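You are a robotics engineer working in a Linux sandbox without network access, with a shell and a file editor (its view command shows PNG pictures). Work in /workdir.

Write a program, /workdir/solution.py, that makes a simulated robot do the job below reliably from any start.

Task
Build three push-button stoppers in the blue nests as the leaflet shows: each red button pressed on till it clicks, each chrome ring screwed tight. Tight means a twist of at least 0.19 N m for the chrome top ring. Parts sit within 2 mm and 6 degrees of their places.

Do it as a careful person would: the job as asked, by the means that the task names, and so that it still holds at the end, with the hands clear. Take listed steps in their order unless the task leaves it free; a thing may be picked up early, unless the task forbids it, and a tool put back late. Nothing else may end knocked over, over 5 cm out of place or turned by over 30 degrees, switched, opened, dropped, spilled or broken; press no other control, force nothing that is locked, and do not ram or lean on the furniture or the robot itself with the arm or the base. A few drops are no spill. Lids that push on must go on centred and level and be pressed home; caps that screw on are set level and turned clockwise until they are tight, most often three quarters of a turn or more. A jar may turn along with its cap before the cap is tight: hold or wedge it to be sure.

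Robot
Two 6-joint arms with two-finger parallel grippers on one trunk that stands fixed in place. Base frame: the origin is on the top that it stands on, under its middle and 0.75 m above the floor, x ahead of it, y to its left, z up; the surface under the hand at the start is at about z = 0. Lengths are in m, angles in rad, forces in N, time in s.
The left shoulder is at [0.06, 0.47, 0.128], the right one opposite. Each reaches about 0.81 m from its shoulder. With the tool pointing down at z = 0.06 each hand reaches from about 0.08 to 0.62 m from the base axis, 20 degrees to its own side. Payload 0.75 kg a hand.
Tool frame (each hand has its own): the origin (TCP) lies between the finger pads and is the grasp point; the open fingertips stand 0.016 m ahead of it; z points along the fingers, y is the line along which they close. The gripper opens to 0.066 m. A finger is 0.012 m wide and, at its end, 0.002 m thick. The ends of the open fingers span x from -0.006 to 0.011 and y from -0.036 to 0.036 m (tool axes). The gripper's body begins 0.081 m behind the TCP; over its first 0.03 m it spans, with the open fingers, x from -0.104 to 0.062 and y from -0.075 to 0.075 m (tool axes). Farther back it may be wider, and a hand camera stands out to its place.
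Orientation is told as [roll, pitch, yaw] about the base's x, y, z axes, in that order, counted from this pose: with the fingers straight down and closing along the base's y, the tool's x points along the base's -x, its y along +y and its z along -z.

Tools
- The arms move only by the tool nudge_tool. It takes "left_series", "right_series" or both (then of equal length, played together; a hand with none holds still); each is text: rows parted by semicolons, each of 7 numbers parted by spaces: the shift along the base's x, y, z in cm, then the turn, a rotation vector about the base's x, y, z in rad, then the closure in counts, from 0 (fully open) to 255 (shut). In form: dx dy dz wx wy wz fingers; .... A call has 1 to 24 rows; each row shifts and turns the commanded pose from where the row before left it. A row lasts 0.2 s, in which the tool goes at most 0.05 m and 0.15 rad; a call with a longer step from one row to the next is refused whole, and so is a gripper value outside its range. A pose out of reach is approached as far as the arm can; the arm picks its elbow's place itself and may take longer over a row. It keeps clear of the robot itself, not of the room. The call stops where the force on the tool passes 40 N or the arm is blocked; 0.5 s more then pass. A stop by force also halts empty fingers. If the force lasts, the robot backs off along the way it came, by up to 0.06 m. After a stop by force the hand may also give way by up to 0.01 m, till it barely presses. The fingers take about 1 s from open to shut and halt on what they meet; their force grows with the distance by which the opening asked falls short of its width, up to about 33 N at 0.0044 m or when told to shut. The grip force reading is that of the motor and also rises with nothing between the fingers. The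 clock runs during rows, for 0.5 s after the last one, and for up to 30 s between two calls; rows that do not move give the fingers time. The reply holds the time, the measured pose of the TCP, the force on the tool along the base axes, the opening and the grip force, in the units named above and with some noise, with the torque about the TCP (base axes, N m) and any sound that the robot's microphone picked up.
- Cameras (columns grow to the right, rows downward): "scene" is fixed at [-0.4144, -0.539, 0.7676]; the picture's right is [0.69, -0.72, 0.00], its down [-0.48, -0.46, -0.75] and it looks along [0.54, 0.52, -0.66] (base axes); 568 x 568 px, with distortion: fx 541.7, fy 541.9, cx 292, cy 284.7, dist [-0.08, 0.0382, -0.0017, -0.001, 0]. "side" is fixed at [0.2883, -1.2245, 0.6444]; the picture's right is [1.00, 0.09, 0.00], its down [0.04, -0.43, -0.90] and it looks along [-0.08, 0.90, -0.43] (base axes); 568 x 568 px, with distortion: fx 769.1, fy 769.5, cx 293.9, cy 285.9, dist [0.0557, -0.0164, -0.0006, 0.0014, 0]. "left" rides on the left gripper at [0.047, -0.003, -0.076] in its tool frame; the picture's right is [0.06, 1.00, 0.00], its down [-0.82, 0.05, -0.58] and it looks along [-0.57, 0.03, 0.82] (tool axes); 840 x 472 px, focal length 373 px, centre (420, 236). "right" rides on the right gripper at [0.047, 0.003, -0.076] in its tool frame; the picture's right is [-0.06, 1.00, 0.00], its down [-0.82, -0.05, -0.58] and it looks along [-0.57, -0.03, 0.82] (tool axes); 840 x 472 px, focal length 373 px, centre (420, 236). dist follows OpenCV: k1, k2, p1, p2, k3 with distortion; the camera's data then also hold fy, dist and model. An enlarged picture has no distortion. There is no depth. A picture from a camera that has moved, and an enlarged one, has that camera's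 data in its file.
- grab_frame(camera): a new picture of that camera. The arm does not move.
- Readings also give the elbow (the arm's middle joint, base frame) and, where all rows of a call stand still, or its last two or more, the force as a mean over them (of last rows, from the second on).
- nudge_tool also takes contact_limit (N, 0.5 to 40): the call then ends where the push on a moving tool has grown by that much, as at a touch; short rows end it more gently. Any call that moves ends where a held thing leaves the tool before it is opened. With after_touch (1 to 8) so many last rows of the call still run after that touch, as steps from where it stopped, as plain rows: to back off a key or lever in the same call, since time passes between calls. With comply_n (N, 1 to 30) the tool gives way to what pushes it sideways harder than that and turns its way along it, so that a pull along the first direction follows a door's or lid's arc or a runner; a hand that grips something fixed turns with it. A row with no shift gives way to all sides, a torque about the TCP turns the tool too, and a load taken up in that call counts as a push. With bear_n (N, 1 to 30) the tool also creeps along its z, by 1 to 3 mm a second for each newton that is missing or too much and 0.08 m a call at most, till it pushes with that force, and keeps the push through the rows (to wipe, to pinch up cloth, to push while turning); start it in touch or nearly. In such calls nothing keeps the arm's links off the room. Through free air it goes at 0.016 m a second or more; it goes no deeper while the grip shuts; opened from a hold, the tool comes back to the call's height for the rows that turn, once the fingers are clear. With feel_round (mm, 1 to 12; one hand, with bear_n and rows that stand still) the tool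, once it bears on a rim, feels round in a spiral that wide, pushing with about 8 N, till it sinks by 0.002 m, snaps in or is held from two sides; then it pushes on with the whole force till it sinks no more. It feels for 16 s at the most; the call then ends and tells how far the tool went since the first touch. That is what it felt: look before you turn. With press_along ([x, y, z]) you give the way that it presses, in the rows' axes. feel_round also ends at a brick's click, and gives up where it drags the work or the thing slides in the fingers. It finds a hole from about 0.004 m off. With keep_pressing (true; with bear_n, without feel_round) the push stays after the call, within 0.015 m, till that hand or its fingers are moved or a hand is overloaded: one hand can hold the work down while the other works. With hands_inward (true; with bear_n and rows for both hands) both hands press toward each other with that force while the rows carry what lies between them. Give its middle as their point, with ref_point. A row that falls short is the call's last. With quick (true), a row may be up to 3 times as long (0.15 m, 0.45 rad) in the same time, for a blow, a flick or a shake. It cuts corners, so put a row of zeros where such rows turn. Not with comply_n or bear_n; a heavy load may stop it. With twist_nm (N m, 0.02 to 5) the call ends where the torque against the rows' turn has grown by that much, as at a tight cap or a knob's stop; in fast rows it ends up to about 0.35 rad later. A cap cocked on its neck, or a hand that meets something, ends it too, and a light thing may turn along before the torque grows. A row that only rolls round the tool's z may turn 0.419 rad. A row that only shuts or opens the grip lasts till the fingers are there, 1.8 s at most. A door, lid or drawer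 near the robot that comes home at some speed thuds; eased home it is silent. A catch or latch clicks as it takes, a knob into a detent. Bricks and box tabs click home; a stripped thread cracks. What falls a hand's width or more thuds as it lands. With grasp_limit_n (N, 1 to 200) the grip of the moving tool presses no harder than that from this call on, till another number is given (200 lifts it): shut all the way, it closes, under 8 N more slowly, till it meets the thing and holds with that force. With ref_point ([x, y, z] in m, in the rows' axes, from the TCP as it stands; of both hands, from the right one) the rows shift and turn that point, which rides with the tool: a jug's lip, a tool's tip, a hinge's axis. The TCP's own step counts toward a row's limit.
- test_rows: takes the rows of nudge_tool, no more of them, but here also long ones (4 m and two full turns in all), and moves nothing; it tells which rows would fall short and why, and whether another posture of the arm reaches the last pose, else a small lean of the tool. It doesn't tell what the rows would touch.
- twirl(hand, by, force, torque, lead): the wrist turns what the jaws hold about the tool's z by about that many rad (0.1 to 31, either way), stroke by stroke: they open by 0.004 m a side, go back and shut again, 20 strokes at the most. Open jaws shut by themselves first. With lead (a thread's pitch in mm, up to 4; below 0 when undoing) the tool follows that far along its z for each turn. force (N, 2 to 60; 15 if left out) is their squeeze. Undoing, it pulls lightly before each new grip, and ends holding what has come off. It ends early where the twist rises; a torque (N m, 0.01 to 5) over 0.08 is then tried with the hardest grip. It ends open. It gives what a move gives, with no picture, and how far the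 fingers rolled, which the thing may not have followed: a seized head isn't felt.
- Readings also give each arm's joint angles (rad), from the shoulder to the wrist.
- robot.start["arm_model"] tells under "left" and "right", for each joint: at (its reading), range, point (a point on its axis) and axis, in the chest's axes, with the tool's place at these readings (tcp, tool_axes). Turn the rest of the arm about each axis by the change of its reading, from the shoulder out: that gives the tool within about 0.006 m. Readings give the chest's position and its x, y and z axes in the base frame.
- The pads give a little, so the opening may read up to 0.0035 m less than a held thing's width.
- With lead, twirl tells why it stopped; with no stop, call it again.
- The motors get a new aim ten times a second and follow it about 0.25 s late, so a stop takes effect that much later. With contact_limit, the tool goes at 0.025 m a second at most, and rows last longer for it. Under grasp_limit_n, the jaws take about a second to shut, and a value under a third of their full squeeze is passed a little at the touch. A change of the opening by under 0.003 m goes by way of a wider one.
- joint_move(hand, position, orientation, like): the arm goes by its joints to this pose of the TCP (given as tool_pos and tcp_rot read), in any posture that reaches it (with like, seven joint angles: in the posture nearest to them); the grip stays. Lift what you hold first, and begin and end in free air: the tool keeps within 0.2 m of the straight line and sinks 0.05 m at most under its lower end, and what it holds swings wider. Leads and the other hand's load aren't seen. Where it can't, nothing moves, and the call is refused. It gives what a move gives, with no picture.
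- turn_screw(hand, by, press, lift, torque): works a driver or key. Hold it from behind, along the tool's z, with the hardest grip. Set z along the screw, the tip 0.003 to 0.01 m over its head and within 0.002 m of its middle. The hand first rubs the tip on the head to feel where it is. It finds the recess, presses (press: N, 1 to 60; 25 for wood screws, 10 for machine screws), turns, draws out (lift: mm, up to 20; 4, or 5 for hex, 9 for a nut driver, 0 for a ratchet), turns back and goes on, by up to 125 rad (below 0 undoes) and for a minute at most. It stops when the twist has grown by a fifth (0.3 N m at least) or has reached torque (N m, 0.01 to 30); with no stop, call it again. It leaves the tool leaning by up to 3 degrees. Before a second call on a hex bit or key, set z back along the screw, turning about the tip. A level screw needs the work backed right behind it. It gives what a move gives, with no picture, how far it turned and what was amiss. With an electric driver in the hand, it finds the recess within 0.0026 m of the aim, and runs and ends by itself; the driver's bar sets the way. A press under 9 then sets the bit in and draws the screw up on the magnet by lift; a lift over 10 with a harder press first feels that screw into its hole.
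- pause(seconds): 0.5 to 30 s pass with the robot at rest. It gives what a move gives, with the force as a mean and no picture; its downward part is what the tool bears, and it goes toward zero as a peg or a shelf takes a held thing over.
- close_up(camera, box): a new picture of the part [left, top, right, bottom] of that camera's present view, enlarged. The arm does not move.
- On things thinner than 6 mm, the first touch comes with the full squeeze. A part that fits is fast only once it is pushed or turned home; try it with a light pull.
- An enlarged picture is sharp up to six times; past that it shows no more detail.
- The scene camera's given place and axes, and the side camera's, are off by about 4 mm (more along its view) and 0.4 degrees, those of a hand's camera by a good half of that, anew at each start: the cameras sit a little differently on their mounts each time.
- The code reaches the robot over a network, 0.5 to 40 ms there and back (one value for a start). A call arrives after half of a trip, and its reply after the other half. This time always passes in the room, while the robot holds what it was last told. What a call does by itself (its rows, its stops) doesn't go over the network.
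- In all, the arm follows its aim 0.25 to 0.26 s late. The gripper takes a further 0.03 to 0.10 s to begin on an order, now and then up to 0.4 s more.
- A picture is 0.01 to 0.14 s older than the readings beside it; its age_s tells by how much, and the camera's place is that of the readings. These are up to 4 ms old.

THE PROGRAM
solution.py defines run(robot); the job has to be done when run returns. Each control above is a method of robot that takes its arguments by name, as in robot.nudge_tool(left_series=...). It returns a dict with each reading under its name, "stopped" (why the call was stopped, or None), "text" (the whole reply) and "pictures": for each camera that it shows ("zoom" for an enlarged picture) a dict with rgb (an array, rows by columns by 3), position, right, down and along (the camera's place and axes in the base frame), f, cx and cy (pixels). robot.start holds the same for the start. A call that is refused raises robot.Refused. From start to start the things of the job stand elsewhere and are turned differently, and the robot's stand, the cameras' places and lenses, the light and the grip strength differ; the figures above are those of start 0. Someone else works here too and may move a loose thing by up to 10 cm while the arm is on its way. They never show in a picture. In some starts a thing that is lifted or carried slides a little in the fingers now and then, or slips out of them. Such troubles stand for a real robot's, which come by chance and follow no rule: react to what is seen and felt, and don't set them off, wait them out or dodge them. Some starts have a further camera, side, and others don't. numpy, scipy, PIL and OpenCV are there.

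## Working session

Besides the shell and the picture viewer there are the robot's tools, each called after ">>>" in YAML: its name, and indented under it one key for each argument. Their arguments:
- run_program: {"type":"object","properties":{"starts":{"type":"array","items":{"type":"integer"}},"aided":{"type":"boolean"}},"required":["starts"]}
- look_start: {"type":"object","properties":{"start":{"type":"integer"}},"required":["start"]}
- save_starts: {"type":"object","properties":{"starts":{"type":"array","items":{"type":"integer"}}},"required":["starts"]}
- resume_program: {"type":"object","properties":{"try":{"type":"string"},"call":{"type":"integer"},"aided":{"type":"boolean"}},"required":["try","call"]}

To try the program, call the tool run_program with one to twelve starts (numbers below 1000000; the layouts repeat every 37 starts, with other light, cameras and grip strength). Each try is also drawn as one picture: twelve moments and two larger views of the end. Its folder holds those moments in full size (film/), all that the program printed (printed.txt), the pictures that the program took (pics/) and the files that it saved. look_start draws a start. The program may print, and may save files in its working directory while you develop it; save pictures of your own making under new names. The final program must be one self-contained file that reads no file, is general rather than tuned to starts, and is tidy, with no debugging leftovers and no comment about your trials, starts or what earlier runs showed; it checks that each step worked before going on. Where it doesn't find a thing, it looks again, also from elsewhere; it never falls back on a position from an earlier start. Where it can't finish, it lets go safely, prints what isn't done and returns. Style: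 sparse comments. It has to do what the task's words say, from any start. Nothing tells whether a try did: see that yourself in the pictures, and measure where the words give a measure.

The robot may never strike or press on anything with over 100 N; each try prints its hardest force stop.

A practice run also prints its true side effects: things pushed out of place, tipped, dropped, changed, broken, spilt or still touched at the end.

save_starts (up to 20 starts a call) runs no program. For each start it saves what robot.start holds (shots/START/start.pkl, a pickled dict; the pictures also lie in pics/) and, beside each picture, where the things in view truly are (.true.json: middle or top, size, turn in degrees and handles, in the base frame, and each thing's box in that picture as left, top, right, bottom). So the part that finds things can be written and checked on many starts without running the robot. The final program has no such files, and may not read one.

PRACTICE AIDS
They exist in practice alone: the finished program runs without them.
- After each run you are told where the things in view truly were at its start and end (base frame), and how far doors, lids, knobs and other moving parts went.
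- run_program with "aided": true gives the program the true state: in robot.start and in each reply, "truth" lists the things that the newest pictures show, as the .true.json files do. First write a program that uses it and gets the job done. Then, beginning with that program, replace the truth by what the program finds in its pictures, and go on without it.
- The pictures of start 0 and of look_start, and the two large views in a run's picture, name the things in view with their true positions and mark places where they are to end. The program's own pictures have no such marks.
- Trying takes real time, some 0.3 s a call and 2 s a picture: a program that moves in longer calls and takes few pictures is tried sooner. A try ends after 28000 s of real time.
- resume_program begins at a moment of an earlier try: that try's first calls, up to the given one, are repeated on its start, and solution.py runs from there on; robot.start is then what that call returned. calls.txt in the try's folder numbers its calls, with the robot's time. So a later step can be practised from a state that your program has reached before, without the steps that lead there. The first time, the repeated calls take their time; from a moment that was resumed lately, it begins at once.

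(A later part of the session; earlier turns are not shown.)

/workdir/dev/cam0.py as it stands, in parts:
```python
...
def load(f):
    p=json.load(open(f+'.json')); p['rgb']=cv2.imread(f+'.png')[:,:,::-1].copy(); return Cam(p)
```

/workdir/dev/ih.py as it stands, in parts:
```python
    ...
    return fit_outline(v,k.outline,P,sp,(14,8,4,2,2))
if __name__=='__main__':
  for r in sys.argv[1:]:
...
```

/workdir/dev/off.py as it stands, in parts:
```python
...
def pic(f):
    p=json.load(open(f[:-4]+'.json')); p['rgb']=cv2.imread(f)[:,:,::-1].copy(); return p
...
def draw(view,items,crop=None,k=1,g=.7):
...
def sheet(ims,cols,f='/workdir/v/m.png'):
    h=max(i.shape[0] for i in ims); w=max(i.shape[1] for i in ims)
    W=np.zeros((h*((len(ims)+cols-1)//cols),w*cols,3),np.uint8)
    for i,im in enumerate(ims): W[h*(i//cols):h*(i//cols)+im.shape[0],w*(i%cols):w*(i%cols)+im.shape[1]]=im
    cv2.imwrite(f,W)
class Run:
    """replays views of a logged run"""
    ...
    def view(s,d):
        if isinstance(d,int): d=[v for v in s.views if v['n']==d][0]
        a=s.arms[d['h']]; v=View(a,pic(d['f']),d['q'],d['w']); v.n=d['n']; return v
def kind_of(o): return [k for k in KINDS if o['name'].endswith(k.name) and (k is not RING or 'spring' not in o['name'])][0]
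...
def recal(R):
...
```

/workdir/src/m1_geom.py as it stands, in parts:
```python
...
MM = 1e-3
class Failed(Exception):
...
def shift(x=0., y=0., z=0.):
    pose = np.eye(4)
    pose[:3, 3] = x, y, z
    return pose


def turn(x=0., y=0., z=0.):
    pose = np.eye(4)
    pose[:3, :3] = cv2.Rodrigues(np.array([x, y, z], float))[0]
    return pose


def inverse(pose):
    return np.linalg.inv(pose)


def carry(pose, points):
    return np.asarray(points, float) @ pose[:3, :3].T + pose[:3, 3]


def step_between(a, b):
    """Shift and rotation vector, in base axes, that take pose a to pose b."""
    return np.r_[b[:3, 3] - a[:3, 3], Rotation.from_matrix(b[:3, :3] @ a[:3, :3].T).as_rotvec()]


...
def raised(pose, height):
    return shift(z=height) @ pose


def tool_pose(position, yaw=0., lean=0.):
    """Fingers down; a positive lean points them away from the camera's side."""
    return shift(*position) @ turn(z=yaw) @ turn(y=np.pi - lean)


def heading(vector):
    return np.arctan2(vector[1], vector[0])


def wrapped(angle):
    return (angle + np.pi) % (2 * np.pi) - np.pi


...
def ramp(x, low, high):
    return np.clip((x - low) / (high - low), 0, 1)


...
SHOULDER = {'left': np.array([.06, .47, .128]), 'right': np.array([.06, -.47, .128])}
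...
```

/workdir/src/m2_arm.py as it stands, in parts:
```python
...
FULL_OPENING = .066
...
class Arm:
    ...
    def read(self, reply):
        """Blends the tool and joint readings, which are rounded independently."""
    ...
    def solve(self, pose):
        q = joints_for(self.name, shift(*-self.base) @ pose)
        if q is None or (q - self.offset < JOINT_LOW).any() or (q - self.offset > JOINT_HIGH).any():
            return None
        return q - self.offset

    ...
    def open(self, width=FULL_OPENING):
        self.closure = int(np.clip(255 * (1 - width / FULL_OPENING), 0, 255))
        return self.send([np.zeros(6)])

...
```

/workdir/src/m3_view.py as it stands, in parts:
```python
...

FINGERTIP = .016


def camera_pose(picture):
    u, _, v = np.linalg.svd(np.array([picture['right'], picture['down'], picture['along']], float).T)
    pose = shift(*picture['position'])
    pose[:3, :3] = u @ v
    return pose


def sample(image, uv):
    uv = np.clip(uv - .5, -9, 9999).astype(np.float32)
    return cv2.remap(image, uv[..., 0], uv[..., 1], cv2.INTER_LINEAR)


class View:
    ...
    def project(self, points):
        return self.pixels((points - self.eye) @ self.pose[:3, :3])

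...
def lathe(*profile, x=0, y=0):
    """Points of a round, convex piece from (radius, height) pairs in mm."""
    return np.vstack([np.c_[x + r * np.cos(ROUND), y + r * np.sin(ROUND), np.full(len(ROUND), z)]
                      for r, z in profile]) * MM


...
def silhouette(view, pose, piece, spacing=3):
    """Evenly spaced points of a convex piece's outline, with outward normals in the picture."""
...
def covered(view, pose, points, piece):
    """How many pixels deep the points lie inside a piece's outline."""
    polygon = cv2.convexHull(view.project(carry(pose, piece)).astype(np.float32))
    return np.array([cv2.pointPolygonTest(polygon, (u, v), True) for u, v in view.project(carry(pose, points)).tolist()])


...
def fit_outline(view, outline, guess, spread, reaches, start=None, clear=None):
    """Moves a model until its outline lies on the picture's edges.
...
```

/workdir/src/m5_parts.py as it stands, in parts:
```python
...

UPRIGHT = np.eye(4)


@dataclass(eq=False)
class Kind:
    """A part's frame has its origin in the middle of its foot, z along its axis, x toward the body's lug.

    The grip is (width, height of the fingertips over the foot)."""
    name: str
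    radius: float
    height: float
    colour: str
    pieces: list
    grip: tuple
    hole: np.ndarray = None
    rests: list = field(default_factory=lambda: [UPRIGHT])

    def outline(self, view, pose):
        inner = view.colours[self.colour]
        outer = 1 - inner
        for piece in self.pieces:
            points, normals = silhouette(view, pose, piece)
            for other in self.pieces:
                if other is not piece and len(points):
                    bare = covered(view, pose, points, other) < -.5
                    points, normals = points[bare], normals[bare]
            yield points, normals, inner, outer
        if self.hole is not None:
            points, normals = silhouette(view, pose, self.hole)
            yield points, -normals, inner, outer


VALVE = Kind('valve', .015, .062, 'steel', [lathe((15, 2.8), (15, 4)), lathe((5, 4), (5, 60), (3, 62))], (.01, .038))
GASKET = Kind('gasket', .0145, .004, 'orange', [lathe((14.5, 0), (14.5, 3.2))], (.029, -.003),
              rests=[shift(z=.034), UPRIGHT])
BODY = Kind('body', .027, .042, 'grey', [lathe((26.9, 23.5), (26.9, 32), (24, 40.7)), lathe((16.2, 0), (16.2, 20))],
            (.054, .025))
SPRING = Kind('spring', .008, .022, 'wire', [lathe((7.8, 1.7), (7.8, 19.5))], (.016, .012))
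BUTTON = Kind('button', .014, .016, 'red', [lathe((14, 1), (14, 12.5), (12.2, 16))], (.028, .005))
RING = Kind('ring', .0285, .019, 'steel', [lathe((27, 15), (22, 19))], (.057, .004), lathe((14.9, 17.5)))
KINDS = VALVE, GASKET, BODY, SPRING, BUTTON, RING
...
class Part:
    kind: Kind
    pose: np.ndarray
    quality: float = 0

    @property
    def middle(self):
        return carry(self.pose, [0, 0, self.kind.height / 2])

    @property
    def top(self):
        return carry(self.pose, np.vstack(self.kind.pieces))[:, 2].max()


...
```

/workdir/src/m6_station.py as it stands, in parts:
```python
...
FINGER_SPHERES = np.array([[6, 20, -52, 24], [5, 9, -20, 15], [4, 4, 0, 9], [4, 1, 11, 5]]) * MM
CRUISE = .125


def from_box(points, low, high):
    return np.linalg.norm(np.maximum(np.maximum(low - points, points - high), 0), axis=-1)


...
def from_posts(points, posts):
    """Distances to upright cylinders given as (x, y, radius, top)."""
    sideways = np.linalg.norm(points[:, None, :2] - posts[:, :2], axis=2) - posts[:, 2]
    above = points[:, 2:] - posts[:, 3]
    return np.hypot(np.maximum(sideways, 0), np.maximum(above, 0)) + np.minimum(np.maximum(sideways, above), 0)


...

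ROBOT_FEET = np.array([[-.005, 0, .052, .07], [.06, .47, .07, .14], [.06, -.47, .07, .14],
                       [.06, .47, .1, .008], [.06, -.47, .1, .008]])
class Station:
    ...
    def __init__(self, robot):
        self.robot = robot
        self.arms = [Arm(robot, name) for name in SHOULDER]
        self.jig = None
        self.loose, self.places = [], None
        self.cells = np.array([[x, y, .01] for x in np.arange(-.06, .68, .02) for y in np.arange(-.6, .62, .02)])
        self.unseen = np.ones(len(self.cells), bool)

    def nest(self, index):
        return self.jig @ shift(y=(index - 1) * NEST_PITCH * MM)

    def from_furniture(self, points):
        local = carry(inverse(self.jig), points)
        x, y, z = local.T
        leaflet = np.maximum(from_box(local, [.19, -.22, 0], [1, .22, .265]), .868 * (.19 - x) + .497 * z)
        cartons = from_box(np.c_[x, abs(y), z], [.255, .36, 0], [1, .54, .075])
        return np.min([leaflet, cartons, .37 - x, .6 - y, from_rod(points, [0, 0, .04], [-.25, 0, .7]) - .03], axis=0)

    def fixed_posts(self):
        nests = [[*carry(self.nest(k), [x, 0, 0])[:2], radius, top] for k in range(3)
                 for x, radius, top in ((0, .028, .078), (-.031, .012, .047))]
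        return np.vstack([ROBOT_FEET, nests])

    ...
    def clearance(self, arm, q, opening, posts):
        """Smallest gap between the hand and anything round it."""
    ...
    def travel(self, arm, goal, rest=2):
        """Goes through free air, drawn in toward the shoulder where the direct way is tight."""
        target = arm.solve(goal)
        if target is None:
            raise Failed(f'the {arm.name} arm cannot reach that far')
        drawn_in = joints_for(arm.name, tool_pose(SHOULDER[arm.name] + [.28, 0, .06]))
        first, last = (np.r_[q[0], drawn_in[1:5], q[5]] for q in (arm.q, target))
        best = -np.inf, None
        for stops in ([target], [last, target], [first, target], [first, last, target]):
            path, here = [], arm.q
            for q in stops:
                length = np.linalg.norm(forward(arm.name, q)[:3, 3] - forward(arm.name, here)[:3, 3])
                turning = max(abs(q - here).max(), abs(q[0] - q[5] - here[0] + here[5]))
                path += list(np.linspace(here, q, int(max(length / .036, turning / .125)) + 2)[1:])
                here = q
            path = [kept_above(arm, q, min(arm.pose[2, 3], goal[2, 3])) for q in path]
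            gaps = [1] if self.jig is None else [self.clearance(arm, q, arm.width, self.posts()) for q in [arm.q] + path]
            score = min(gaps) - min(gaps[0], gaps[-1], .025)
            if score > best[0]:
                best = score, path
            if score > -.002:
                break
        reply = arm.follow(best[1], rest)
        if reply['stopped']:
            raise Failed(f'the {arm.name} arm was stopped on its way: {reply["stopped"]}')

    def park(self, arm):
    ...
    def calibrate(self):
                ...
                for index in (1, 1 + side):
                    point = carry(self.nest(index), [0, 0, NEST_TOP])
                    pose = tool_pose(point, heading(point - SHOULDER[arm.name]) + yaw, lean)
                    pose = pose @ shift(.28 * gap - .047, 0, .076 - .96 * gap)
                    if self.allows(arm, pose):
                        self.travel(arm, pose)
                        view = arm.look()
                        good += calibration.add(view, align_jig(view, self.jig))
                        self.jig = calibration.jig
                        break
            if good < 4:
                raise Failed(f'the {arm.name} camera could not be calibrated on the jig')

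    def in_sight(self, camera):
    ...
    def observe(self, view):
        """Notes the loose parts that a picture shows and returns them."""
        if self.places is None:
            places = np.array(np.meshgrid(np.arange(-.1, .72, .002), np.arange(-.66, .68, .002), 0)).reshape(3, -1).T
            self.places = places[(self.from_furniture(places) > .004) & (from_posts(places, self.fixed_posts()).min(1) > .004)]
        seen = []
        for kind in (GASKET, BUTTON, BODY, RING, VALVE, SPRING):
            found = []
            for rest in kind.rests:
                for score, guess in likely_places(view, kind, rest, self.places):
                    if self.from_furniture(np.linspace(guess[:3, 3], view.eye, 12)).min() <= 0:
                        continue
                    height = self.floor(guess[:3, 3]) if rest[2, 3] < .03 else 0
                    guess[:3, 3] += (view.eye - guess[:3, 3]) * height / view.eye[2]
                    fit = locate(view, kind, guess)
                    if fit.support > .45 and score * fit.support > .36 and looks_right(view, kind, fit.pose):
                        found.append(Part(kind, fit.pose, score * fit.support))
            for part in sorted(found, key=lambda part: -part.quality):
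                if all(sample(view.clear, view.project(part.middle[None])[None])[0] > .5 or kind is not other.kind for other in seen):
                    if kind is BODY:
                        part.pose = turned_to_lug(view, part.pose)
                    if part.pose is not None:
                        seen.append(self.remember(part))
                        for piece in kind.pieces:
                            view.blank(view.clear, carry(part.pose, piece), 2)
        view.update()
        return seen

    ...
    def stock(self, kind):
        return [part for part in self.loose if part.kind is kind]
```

```bash
cd /workdir
python3 - <<'E'
p='src/m5_parts.py'; s=open(p).read()
a=s.index("UPRIGHT = np.eye(4)"); b=s.index("@dataclass(eq=False)\nclass Part")
s=s[:a]+'''UPRIGHT = np.eye(4)


@dataclass(eq=False)
class Kind:
    """A part's frame has its origin in the middle of its foot, z along its axis, x toward the body's lug.

    Heights are those of the foot, over the table: where it meets the stack (entry) and where it belongs (seat).
    The fingertips stay above the rim."""
    name: str
    radius: float
    height: float
    colour: str
    pieces: list
    width: float
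    grip: float
    entry: float
    seat: float
    rim: float
    hole: np.ndarray = None
    rests: list = field(default_factory=lambda: [UPRIGHT])

    def outline(self, view, pose, any_ground=False):
        inner = view.colours[self.colour]
        outer = np.ones_like(inner) if any_ground else 1 - inner
        for piece in self.pieces:
            points, normals = silhouette(view, pose, piece)
            for other in self.pieces:
                if other is not piece and len(points):
                    bare = covered(view, pose, points, other) < -.5
                    points, normals = points[bare], normals[bare]
            yield points, normals, inner, outer
        if self.hole is not None:
            points, normals = silhouette(view, pose, self.hole)
            yield points, -normals, inner, outer


VALVE = Kind('valve', .015, .062, 'steel', [lathe((15, 2.8), (15, 4)), lathe((5, 4), (5, 60), (3, 62))],
             width=.01, grip=.042, entry=.032, seat=.01, rim=.032)
GASKET = Kind('gasket', .0145, .004, 'orange', [lathe((14.5, 0), (14.5, 3.2))],
              width=.029, grip=.001, entry=.072, seat=.014, rim=.032, rests=[shift(z=.034), UPRIGHT])
BODY = Kind('body', .027, .042, 'grey', [lathe((26.9, 23.5), (26.9, 32), (24, 40.7)), lathe((16.2, 0), (16.2, 20))],
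            width=.054, grip=.029, entry=.072, seat=.018, rim=.032)
SPRING = Kind('spring', .008, .022, 'wire', [lathe((7.8, 1.7), (7.8, 19.5))],
              width=.016, grip=.015, entry=.072, seat=.04, rim=.06)
BUTTON = Kind('button', .014, .016, 'red', [lathe((14, 1), (14, 12.5), (12.2, 16))],
              width=.028, grip=.009, entry=.072, seat=.062, rim=.06)
RING = Kind('ring', .0285, .019, 'steel', [lathe((27, 15), (22, 19))],
            width=.057, grip=.008, entry=.066, seat=.056, rim=.048, hole=lathe((14.9, 17.5)))
KINDS = VALVE, GASKET, BODY, SPRING, BUTTON, RING


'''+s[b:]
s+='''

def locate_held(view, kind, held, doubt, any_ground=False):
    """Fits a part between the fingers, which may have slid along the pads or swung between them."""
    guess, axes, spread = view.tool @ held, view.tool[:3, :3], np.zeros((6, 6))
    spread[:3, :3] = axes * [doubt, .0006, doubt]
    spread[3:, 3:] = axes * [.004, 15 * doubt, .004]
    spread[:3, 3:] = np.cross(spread[3:, 3:].T, guess[:3, 3] - carry(view.tool, PAD)).T
    reaches = (24, 14, 8, 4, 2, 2) if doubt > .002 else (5, 3, 2)
    return fit_outline(view, lambda *at: kind.outline(*at, any_ground), guess, spread, reaches)


def stem_outline(view, pose):
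    points, normals = silhouette(view, pose, lathe((5, 30), (5, 70), (3, 72)), 2)
    upper = points[:, 2] > .031
    yield points[upper], normals[upper], view.colours['grey'], np.ones_like(view.clear)
'''
open(p,'w').write(s)
p='src/m3_view.py'; s=open(p).read()
s=s.replace("FINGERTIP = .016\n","FINGERTIPS = np.array([[-1, 0, 16], [8.5, 0, 16]]) * MM\nPAD = np.array([.002, 0, .012])\n"); open(p,'w').write(s)
p='src/m6_station.py'; s=open(p).read()
s=s.replace("[.06, .47, .07, .14], [.06, -.47, .07, .14]","[.06, .47, .085, .2], [.06, -.47, .085, .2]").replace("CRUISE = .125\n","")
s=s.replace("""        if reply['stopped']:
            raise Failed(f'the {arm.name} arm was stopped on its way: {reply["stopped"]}')
""","""        if reply['stopped'] or np.linalg.norm(step_between(arm.pose, goal)[:3]) > .04:
            raise Failed(f'the {arm.name} arm was stopped on its way: {reply["stopped"]}')
""")
s=s.replace("(self.from_furniture(places) > .004) & (from_posts(places, self.fixed_posts()).min(1) > .004)","(self.from_furniture(places) > .004) & (from_posts(places, self.fixed_posts()[2:] * [1, 1, .8, 1]).min(1) > .004)")
open(p,'w').write(s)
E
cat > src/m7_plan.py <<'E'


# ---------------------------------------------------------------- choosing grasps

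YAWS = np.radians(np.arange(0, 360, 15))
CARRY_HEIGHT = .088


def standing(pose):
    return abs(pose[2, 2]) > .9


def yaws_across(pose):
    """Tool headings at which the fingers close across a part's axis."""
    return YAWS if standing(pose) else heading(pose[:, 2]) + np.array([0, np.pi])


def lowest_tip(tool):
    return carry(tool, FINGERTIPS)[:, 2].min()


def lowest_point(kind, pose):
    return carry(pose, np.vstack([*kind.pieces, [0, 0, 0]]))[:, 2].min()


def gape(kind):
    return min(kind.width + .03, FULL_OPENING)


def grasp_pose(part, yaw, lean):
    kind = part.kind
    height = kind.height / 2 if kind is SPRING and not standing(part.pose) else kind.grip
    pose = tool_pose(carry(part.pose, [0, 0, height]), yaw, lean) @ shift(*-PAD)
    floor = lowest_point(kind, part.pose)
    return pose if floor > .025 else raised(pose, max(floor + .001 - lowest_tip(pose), 0))


def hover_pose(grasp):
    """Back along the fingers, so that the part stays in the middle of the picture."""
    return grasp @ shift(z=-min((.115 - grasp[2, 3]) / -grasp[2, 2], .12))


def carry_pose(tool, kind, held):
    return raised(tool, CARRY_HEIGHT - min(lowest_tip(tool), lowest_point(kind, tool @ held)))


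def held_upright(kind, held):
    """Gaskets and springs are the same either way up."""
    flip = kind in (GASKET, SPRING) and held[2, 2] > 0
    return held @ shift(z=kind.height) @ turn(y=np.pi) if flip else held


def put_pose(kind, held, target, yaw):
    """The tool pose that holds a part at the target; the lug of a standing body settles the heading."""
    tilt = np.arctan2(target[:2, 2] @ [np.cos(yaw), np.sin(yaw)], target[2, 2])
    pose = tool_pose([0, 0, 0], yaw, np.arctan2(-held[0, 2], -held[2, 2]) - tilt)
    if kind is BODY and standing(target):
        pose = turn(z=heading(target[:, 0]) - heading((pose @ held)[:, 0])) @ pose
    return shift(*target[:3, 3] - carry(pose, held[:3, 3])) @ pose


def stop_short(kind, put, rim):
    return raised(put, max(rim + .002 - lowest_tip(put), 0))


@dataclass
class Way:
    cost: float = np.inf
    arm: Arm = None
    yaw: float = 0
    lean: float = 0
    put_yaw: float = 0
    target: np.ndarray = None


class Planner:
    def __init__(self, station):
        self.station = station

    def strain(self, arm, low, high, opening, posts):
        """How awkward it is to work at a pose and to come to it from above."""
        q, above = arm.solve(low), [arm.solve(pose) for pose in high]
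        if q is None or any(joints is None for joints in above):
            return np.inf
        gap = self.station.clearance(arm, q, opening, posts)
        if gap < .001 or any(self.station.clearance(arm, joints, opening, posts) < .006 for joints in above):
            return np.inf
        stretch = min(joints[2] for joints in [q, *above])
        return (4 * ramp(stretch, 1.2, .5) + 3 * ramp(gap, .012, 0) + ramp(gap, .03, 0) + 2 * ramp(q[2], 2.5, 2.95)
                + 2 * ramp(abs(q[5]), 2.4, 2.9) + .15 * abs(q[5]) + 2 * ramp(q[4], .5, .1) + 3 * np.arccos(min(-low[2, 2], 1)))

    def grasps(self, part):
        kind, posts, found = part.kind, self.station.posts(part.middle), []
        leans = (0, .25, -.25, .5, -.5) if part.pose[2, 2] > .9 else (0, .3, -.3, .65, -.65, .8, -.8, .9, -.9)
        for arm in self.station.arms:
            for lean in leans:
                for yaw in yaws_across(part.pose):
                    askew = abs(np.sin(yaw - heading(part.pose[:, 0]))) if kind is BODY and standing(part.pose) else 0
                    if askew < .72:
                        grasp = grasp_pose(part, yaw, lean)
                        held = held_upright(kind, inverse(grasp) @ part.pose)
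                        cost = askew + self.strain(arm, grasp, [hover_pose(grasp), carry_pose(grasp, kind, held)], gape(kind), posts)
                        cost += sum(4 for way in part.tried if way.arm is arm and abs(wrapped(way.yaw - yaw)) < .6)
                        if cost < np.inf:
                            found.append((Way(cost, arm, yaw, lean), held))
        return sorted(found, key=lambda option: option[0].cost)

    def put(self, arm, kind, held, target, rim):
        """Cost and heading of the easiest way to set a held part down."""
        posts, best = self.station.posts(target[:3, 3]), (np.inf, 0)
        for yaw in [0] if kind is BODY and standing(target) else yaws_across(target):
            pose = put_pose(kind, held, target, yaw)
            if pose[2, 2] < -.55:
                pose = stop_short(kind, pose, rim)
                best = min(best, (self.strain(arm, pose, [carry_pose(pose, kind, held)], kind.width + .01, posts), yaw))
        return best

    def direct(self, kind, grasps, target, rim):
        best, puts = Way(), {}
        for way, held in grasps:
            if way.cost >= best.cost:
                break
            key = way.arm, *held[:3, 0 if kind is BODY else 2].round(2)
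            if key not in puts:
                puts[key] = self.put(way.arm, kind, held, target, rim)
            cost, yaw = puts[key]
            if way.cost + cost < best.cost:
                best = Way(way.cost + cost, way.arm, way.yaw, way.lean, yaw, target)
        return best

    def free_spots(self, part, goal):
        """Bare places on the mat, a few for each arm, from which the goal is easy to serve."""
        station = self.station
        cells, spots = station.cells, []
        room = np.minimum(from_posts(cells * [1, 1, 0], station.posts(part.middle)).min(1), station.from_furniture(cells) - .04)
        bare = [max(station.floor(cell + .04 * np.array([x, y, 0])) for x in (-1, 0, 1) for y in (-1, 0, 1)) == 0 for cell in cells]
        cells, room = cells[bare & (room > .05) & (cells[:, 0] > .1)], room[bare & (room > .05) & (cells[:, 0] > .1)]
        reach = [np.linalg.norm(cells[:, :2] - point[:2], axis=1) for point in SHOULDER.values()]
        for bother in (np.maximum(*reach), abs(reach[0] - .38), abs(reach[1] - .38)):
            score = bother + .2 * np.linalg.norm(cells - goal[:3, 3], axis=1) - np.minimum(room, .09)
            for _ in range(2):
                spots.append(cells[score.argmin()] * [1, 1, 0])
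                score[np.linalg.norm(cells - spots[-1], axis=1) < .08] += 1
        return spots

    def route(self, part, goal, stopovers=1):
        """The first leg of the easiest way to the goal, with the cost of the whole."""
        kind, grasps = part.kind, self.grasps(part)
        best = self.direct(kind, grasps, goal, kind.rim)
        if best.cost < 7 or not stopovers:
            return best
        for spot in self.free_spots(part, goal):
            target = shift(*spot) @ turn(z=np.pi)
            first = self.direct(kind, grasps, target, -.001)
            if first.cost + 1 < best.cost:
                part.pose, pose, part.tried, tried = target, part.pose, [], part.tried
                first.cost += self.route(part, goal, stopovers - 1).cost + 1
                part.pose, part.tried = pose, tried
                best = min(best, first, key=lambda way: way.cost)
        return best
E
python3 - <<'E'
p='/workdir/src/m5_parts.py'; s=open(p).read()
s=s.replace("    quality: float = 0\n","    quality: float = 0\n    tried: list = field(default_factory=list)\n"); open(p,'w').write(s)
E
cat > dev/pl.py <<'E'
from off import *
import time
for r in sys.argv[1:]:
    R=Run(r); S=R.S; P=Planner(S)
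    S.loose=[Part(kind_of(o),shift(*o['centre'][:2],o['foot_top_z'][0])@turn(z=np.radians(o['yaw']-90)),1) for o in R.truth.values()]
    print(r,S.jig[:2,3]*1000)
    for kind in KINDS:
        for i,p in enumerate(sorted(S.stock(kind),key=lambda p:p.middle[1])):
            t=time.time(); G=S.nest(i)@shift(z=kind.seat)@turn(z=np.pi); w=P.route(p,G)
            print('  ',kind.name,(p.middle[:2]*1000).round(),i,round(w.cost,1),w.arm and (w.arm.name,round(np.degrees(w.yaw)),round(np.degrees(w.put_yaw)),w.lean),'' if w.target is G or w.target is None else w.target[:2,3]*1000,round(time.time()-t,1))
            S.loose.remove(p)
E
cd dev && python3 pl.py 012_start12 012_start18
```

```text
012_start12 [322.7  20.8]
   valve [401. 126.] 0 5.1 ('left', 45, 150, -0.5)  0.3
   valve [137. 159.] 1 2.1 ('left', 285, 180, 0)  0.4
   valve [488. 420.] 2 0.7 ('left', 0, 0, 0)  0.3
   gasket [365. 230.] 0 6.8 ('left', 315, 150, -0.25)  0.3
   gasket [365. 300.] 1 2.5 ('left', 300, 210, 0)  0.4
   gasket [365. 370.] 2 1.6 ('left', 345, 210, 0)  0.4
   body [448.  24.] 0 6.3 ('right', 30, 0, 0.5)  0.1
   body [466. 310.] 1 3.2 ('left', 90, 0, 0)  0.2
   body [291. 488.] 2 1.4 ('left', 330, 0, 0)  0.2
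   spring [ 223. -286.] 0 0.4 ('right', 45, 0, 0)  0.3
   spring [ 138. -283.] 1 2.6 ('right', 180, 60, 0.25)  0.3
   spring [ 292. -172.] 2 4.8 ('right', 90, 60, 0.5)  0.3
   button [ 304. -389.] 0 0.3 ('right', 15, 15, 0)  0.2
   button [ 495. -334.] 1 2.1 ('right', 15, 60, 0.25)  0.3
   ring [ 574. -161.] 0 inf None  0.3
   ring [180. -10.] 1 1.4 ('left', 285, 315, 0)  0.5
012_start18 [328.4  14.9]
   valve [435. 384.] 0 5.3 ('left', 300, 150, -0.5)  0.3
   valve [500. 469.] 1 2.5 ('left', 0, 180, 0)  0.3
   valve [218. 474.] 2 1.7 ('left', 45, 0, 0)  0.2
   gasket [365. 230.] 0 2.7 ('left', 315, 285, 0) [160.   0.] 1.6
   gasket [365. 300.] 1 2.9 ('left', 300, 210, 0)  0.3
   gasket [365. 370.] 2 1.7 ('left', 345, 210, 0)  0.3
   body [408.  52.] 0 5.4 ('left', 180, 0, 0) [160.   0.] 0.9
   body [190. 100.] 1 3.6 ('left', 0, 0, 0)  0.2
   body [437. 212.] 2 1.4 ('left', 300, 0, 0)  0.1
   spring [ 280. -297.] 0 0.4 ('right', 30, 0, 0)  0.3
   spring [ 164. -237.] 1 2.3 ('right', 120, 60, 0.25)  0.3
   spring [ 364. -139.] 2 5.1 ('right', 75, 60, 0.5)  0.2
   button [ 304. -421.] 0 0.3 ('right', 15, 15, 0)  0.2
   button [ 432. -217.] 1 2.0 ('right', 30, 60, 0.25)  0.3
   ring [ 507. -371.] 0 0.5 ('right', 15, 30, 0)  0.2
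   ring [ 436. -129.] 1 2.3 ('right', 75, 60, 0.25)  0.2
```

```bash
cd /workdir && cat > dev/f1.py <<'E'
from off import *
R=Run('012_start12'); S=R.S; c=np.array([.574,-.161,.01]); ims=[]
for d in R.views:
    v=R.view(d); u=v.project(c[None])[0]; l=carry(inverse(v.pose),c)
    if l[2]>0 and 60<u[0]<780 and 30<u[1]<330 and sample(v.clear,u[None,None])[0,0]>.5 and len(ims)<4:
        im=draw(v,[]); cv2.circle(im,tuple(u.astype(int)),25,(0,0,255))
        for y in (-.215,.215):
            a=v.project(carry(S.jig,np.linspace([.19,y,0],[.34,y,.262],60)))
            for p in a: cv2.circle(im,tuple(p.astype(int)),1,(0,255,255))
        ims.append(cv2.resize(im,None,fx=.7,fy=.7))
im=cv2.imread('/workdir/runs/012_start12/pics/000_scene.png'); ims.append(im[:400])
sheet(ims,2)
import pickle
for s in range(20):
    t={tuple(o['centre']):o for f in glob.glob(f'/workdir/shots/{s}/pics/*.true.json') for o in json.load(open(f))['things']}
    g=sorted([o['centre'] for o in t.values() if 'gasket' in o['name']],key=lambda c:c[1])
    if len(g)<3: continue
    j=np.array(g[1][:2])-[.04,.28]
    print(s,j*1000,[(o['name'].split()[-1],((np.array(o['centre'][:2])-j)*1000).round().tolist()) for o in t.values() if o['centre'][0]-j[0]>.14 and abs(o['centre'][1]-j[1])<.29])
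E
cd dev; python3 f1.py
```

```text
0 [225. -30.] [('valve', [164.0, 249.0])]
1 [275. -30.] [('valve', [156.0, -55.0]), ('ring', [160.0, -273.0])]
2 [325.  20.] []
3 [275.  70.] [('spring', [160.0, 84.0])]
4 [325.  70.] [('spring', [248.0, -285.0]), ('button', [145.0, -77.0])]
5 [325.  20.] []
6 [275.  70.] [('ring', [222.0, -226.0])]
7 [325.  20.] [('spring', [153.0, -40.0])]
8 [225.  70.] []
9 [325.  20.] [('ring', [255.0, -265.0])]
10 [325.  20.] [('ring', [217.0, -280.0])]
11 [275. -30.] []
12 [325.  20.] [('ring', [249.0, -181.0])]
13 [325.  20.] []
14 [275.  70.] [('button', [249.0, -265.0])]
15 [225. -30.] [('ring', [179.0, -265.0])]
16 [275.  70.] [('valve', [285.0, 278.0]), ('spring', [257.0, -248.0])]
17 [275. -30.] []
18 [325.  20.] []
19 [325.  20.] []
```

View /workdir/v/m.png

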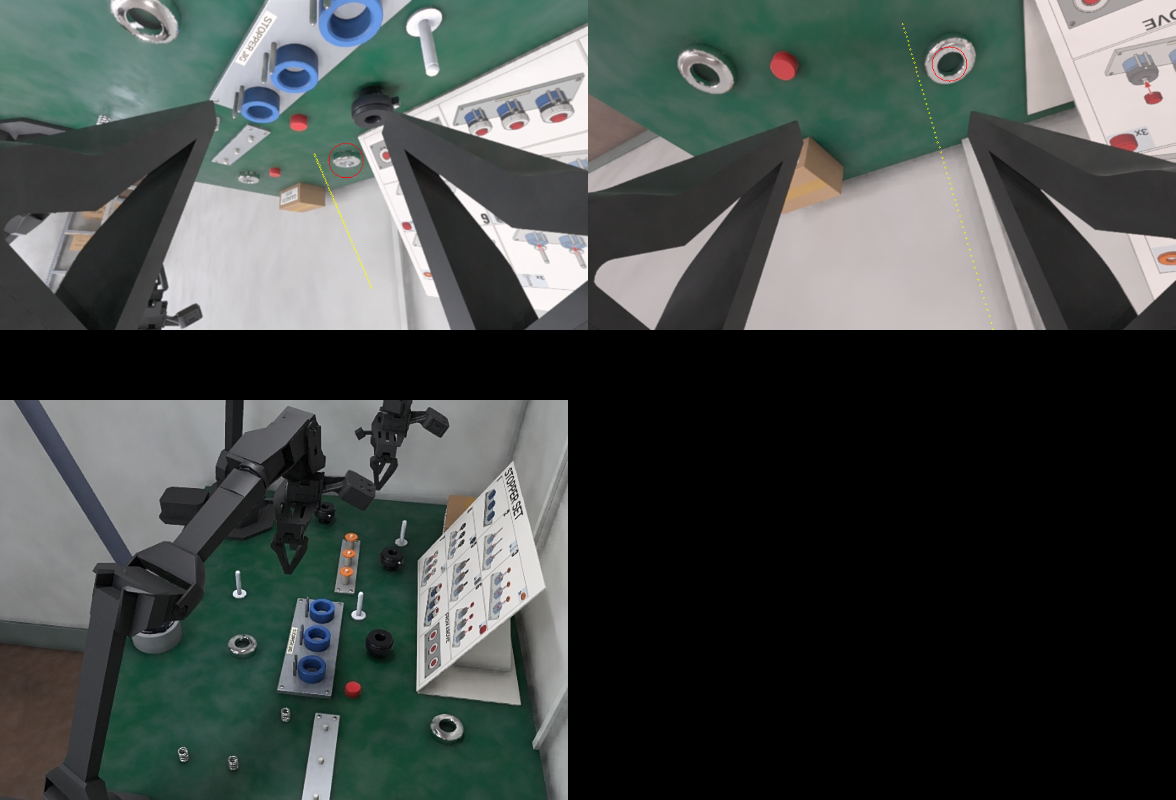

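```bash
cd /workdir && cat > dev/f2.py <<'E'
from off import *
def proj(p,P):
    T=camera_pose(p); l=carry(inverse(T),P); d=p.get('dist') or [0]*5
    K=np.array([[p['f'],0,p['cx']],[0,p.get('fy',p['f']),p['cy']],[0,0,1.]])
    uv=cv2.projectPoints(l[:,None],np.zeros(3),np.zeros(3),K,np.array(d,float))[0][:,0]; uv[l[:,2]<0]=-99; return uv
def jig_of(s):
    t={tuple(o['centre']):o for f in glob.glob(f'/workdir/shots/{s}/pics/*.true.json') for o in json.load(open(f))['things']}
    g=sorted([o['centre'] for o in t.values() if 'gasket' in o['name']],key=lambda c:c[1]); return np.array(g[1][:2])-[.04,.28]
if __name__=='__main__':
  ims=[]
  for s in map(int,sys.argv[1:]):
    p=pic(f'/workdir/shots/{s}/pics/000_scene.png'); im=(255*(p['rgb'][:,:,::-1]/255)**.8).astype(np.uint8).copy(); j=jig_of(s); J=shift(*j)
    c=[[.19,-.215,0],[.34,-.215,.262],[.34,.215,.262],[.19,.215,0],[.19,-.215,0]]
    P=[np.linspace(a,b,40) for a,b in zip(c,c[1:])]
    for sg in(-1,1):
        c=[[.26,sg*.37,.07],[.385,sg*.37,.07],[.385,sg*.53,.07],[.26,sg*.53,.07],[.26,sg*.37,.07]]; P+=[np.linspace(a,b,20) for a,b in zip(c,c[1:])]
    for u in proj(p,carry(J,np.vstack(P))):
        if abs(u).max()<2000: cv2.circle(im,tuple(u.astype(int)),1,(0,0,255))
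    cv2.putText(im,f'{s} {j.round(3)}',(5,20),0,.7,(0,255,255),2); ims.append(cv2.resize(im,None,fx=.6,fy=.6,interpolation=cv2.INTER_AREA))
  sheet(ims,4)
E
cd dev; python3 f2.py 0 1 2 3 4 5 6 7 8 12 16 18
```

```text
(no output)
```

View /workdir/v/m.png

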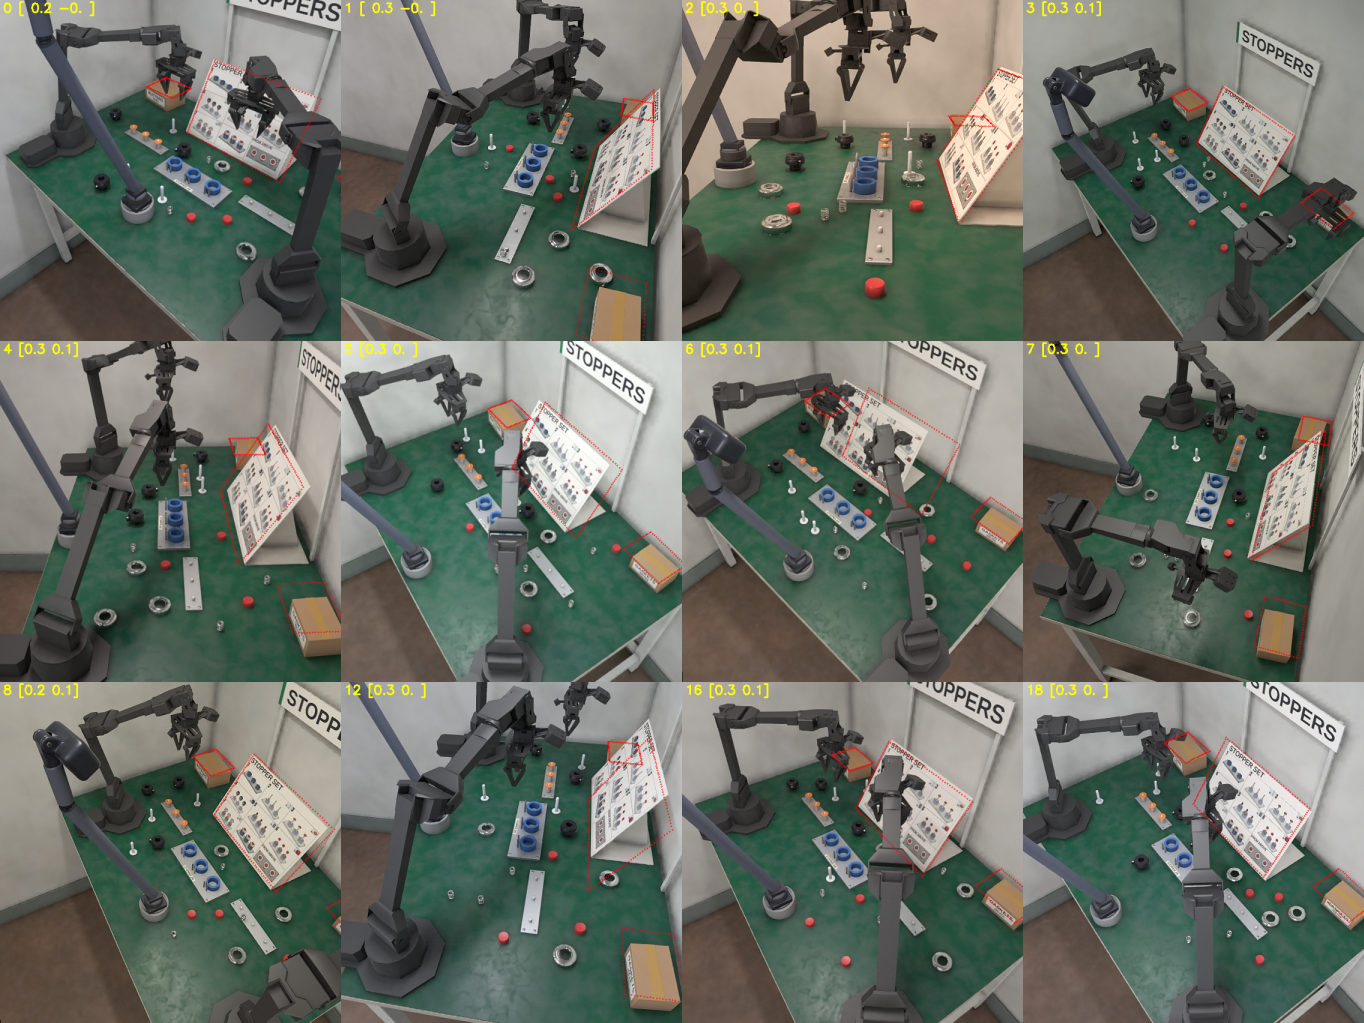

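```bash
cd /workdir && python3 - <<'E'
p='src/m6_station.py'; s=open(p).read()
s=s.replace("""        self.jig = None
""","""        self.jig = None
        self.leaflet, self.paper = (-.3, .34), np.zeros(len(ALONG_LEAFLET))
""")
s=s.replace("""from_box(local, [.19, -.22, 0], [1, .22, .265])""","""from_box(local, [.19, self.leaflet[0], 0], [1, self.leaflet[1], .265])""")
s=s.replace("""from_box(np.c_[x, abs(y), z], [.255, .36, 0], [1, .54, .075])""","""from_box(np.c_[x, abs(y + .015), z], [.255, .38, 0], [1, .55, .075])""")
s=s.replace("""    def fixed_posts(self):""","""    def note_leaflet(self, view):
        \"\"\"Narrows down where the leaflet stands, from where its foot hides the mat.\"\"\"
        points = carry(self.jig, [[.2, y, .018] for y in ALONG_LEAFLET])
        uv = view.project(points)[None]
        seen = sample(view.clear, uv)[0] * (np.linalg.norm(points - view.eye, axis=1) < .6)
        inside = ((ALONG_LEAFLET - carry(inverse(self.jig), view.eye)[1]) * (ALONG_LEAFLET - .03) > 0)
        self.paper += seen * (sample(view.colours['steel'], uv)[0] * inside - sample(view.colours['mat'], uv)[0])
        score = np.convolve(np.clip(self.paper, -1, 1), np.ones(43), 'same')
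        likely = ALONG_LEAFLET[(score > score.max() - 1.5) & (abs(ALONG_LEAFLET - .02) < .11)]
        if len(likely):
            self.leaflet = likely[0] - .215, likely[-1] + .215

    def fixed_posts(self):""")
s=s.replace("""ROBOT_FEET = np""","""ALONG_LEAFLET = np.arange(-.36, .4, .01)
ROBOT_FEET = np""")
s=s.replace("""                        self.jig = calibration.jig
                        break
""","""                        self.jig = calibration.jig
                        if good > 2:
                            self.note_leaflet(view)
                        break
""")
open(p,'w').write(s)
E
cat > dev/f3.py <<'E'
from f2 import *
ims=[]
for r in sys.argv[1:]:
    R=Run(r); S=R.S; recal(R); end=[i for i,l in enumerate(R.log) if l[:2]==('note','cal')][0]
    V=[d for d in R.views if d['i']<end]
    for k,d in enumerate(V):
        if k%9>2: S.note_leaflet(R.view(d))
    print(r,np.round(S.leaflet,3).tolist(),''.join('#' if p>.5 else '.' if p<-.5 else '?' for p in S.paper))
    p=pic(f'/workdir/runs/{r}/pics/000_scene.png'); im=(255*(p['rgb'][:,:,::-1]/255)**.8).astype(np.uint8).copy(); a,b=S.leaflet
    c=[[.19,a,0],[.34,a,.262],[.34,b,.262],[.19,b,0],[.19,a,0]]
    P=[np.linspace(a,b,40) for a,b in zip(c,c[1:])]
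    for a,b in((.365,.535),(-.565,-.395)):
        c=[[.26,a,.07],[.385,a,.07],[.385,b,.07],[.26,b,.07],[.26,a,.07]]; P+=[np.linspace(a,b,20) for a,b in zip(c,c[1:])]
    for u in proj(p,carry(S.jig,np.vstack(P))):
        if abs(u).max()<2000: cv2.circle(im,tuple(u.astype(int)),1,(0,0,255))
    ims.append(cv2.resize(im,None,fx=.6,fy=.6,interpolation=cv2.INTER_AREA))
sheet(ims,4)
E
cd dev; python3 f3.py 012_start12 012_start18 012_start41 012_start38 013_start0 013_start1 013_start2 013_start51
```

```text
012_start12 [-0.115, 0.335] ??????????.................#########################################....????
012_start18 [-0.235, 0.195] ?????????....###########################################..................??
012_start41 [-0.225, 0.225] ................#########################################..................?
012_start38 [-0.225, 0.225] ??????????......#########################################......?????????????
013_start0 [-0.235, 0.225] ???##?#???????..#########################################.......#???????????
013_start1 [-0.225, 0.225] ???????????.....#########################################......?????????????
013_start2 [-0.235, 0.205] .............?##########################################..............??????
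013_start51 [-0.215, 0.235] ?????...........?#########################################....##?.??????????
```

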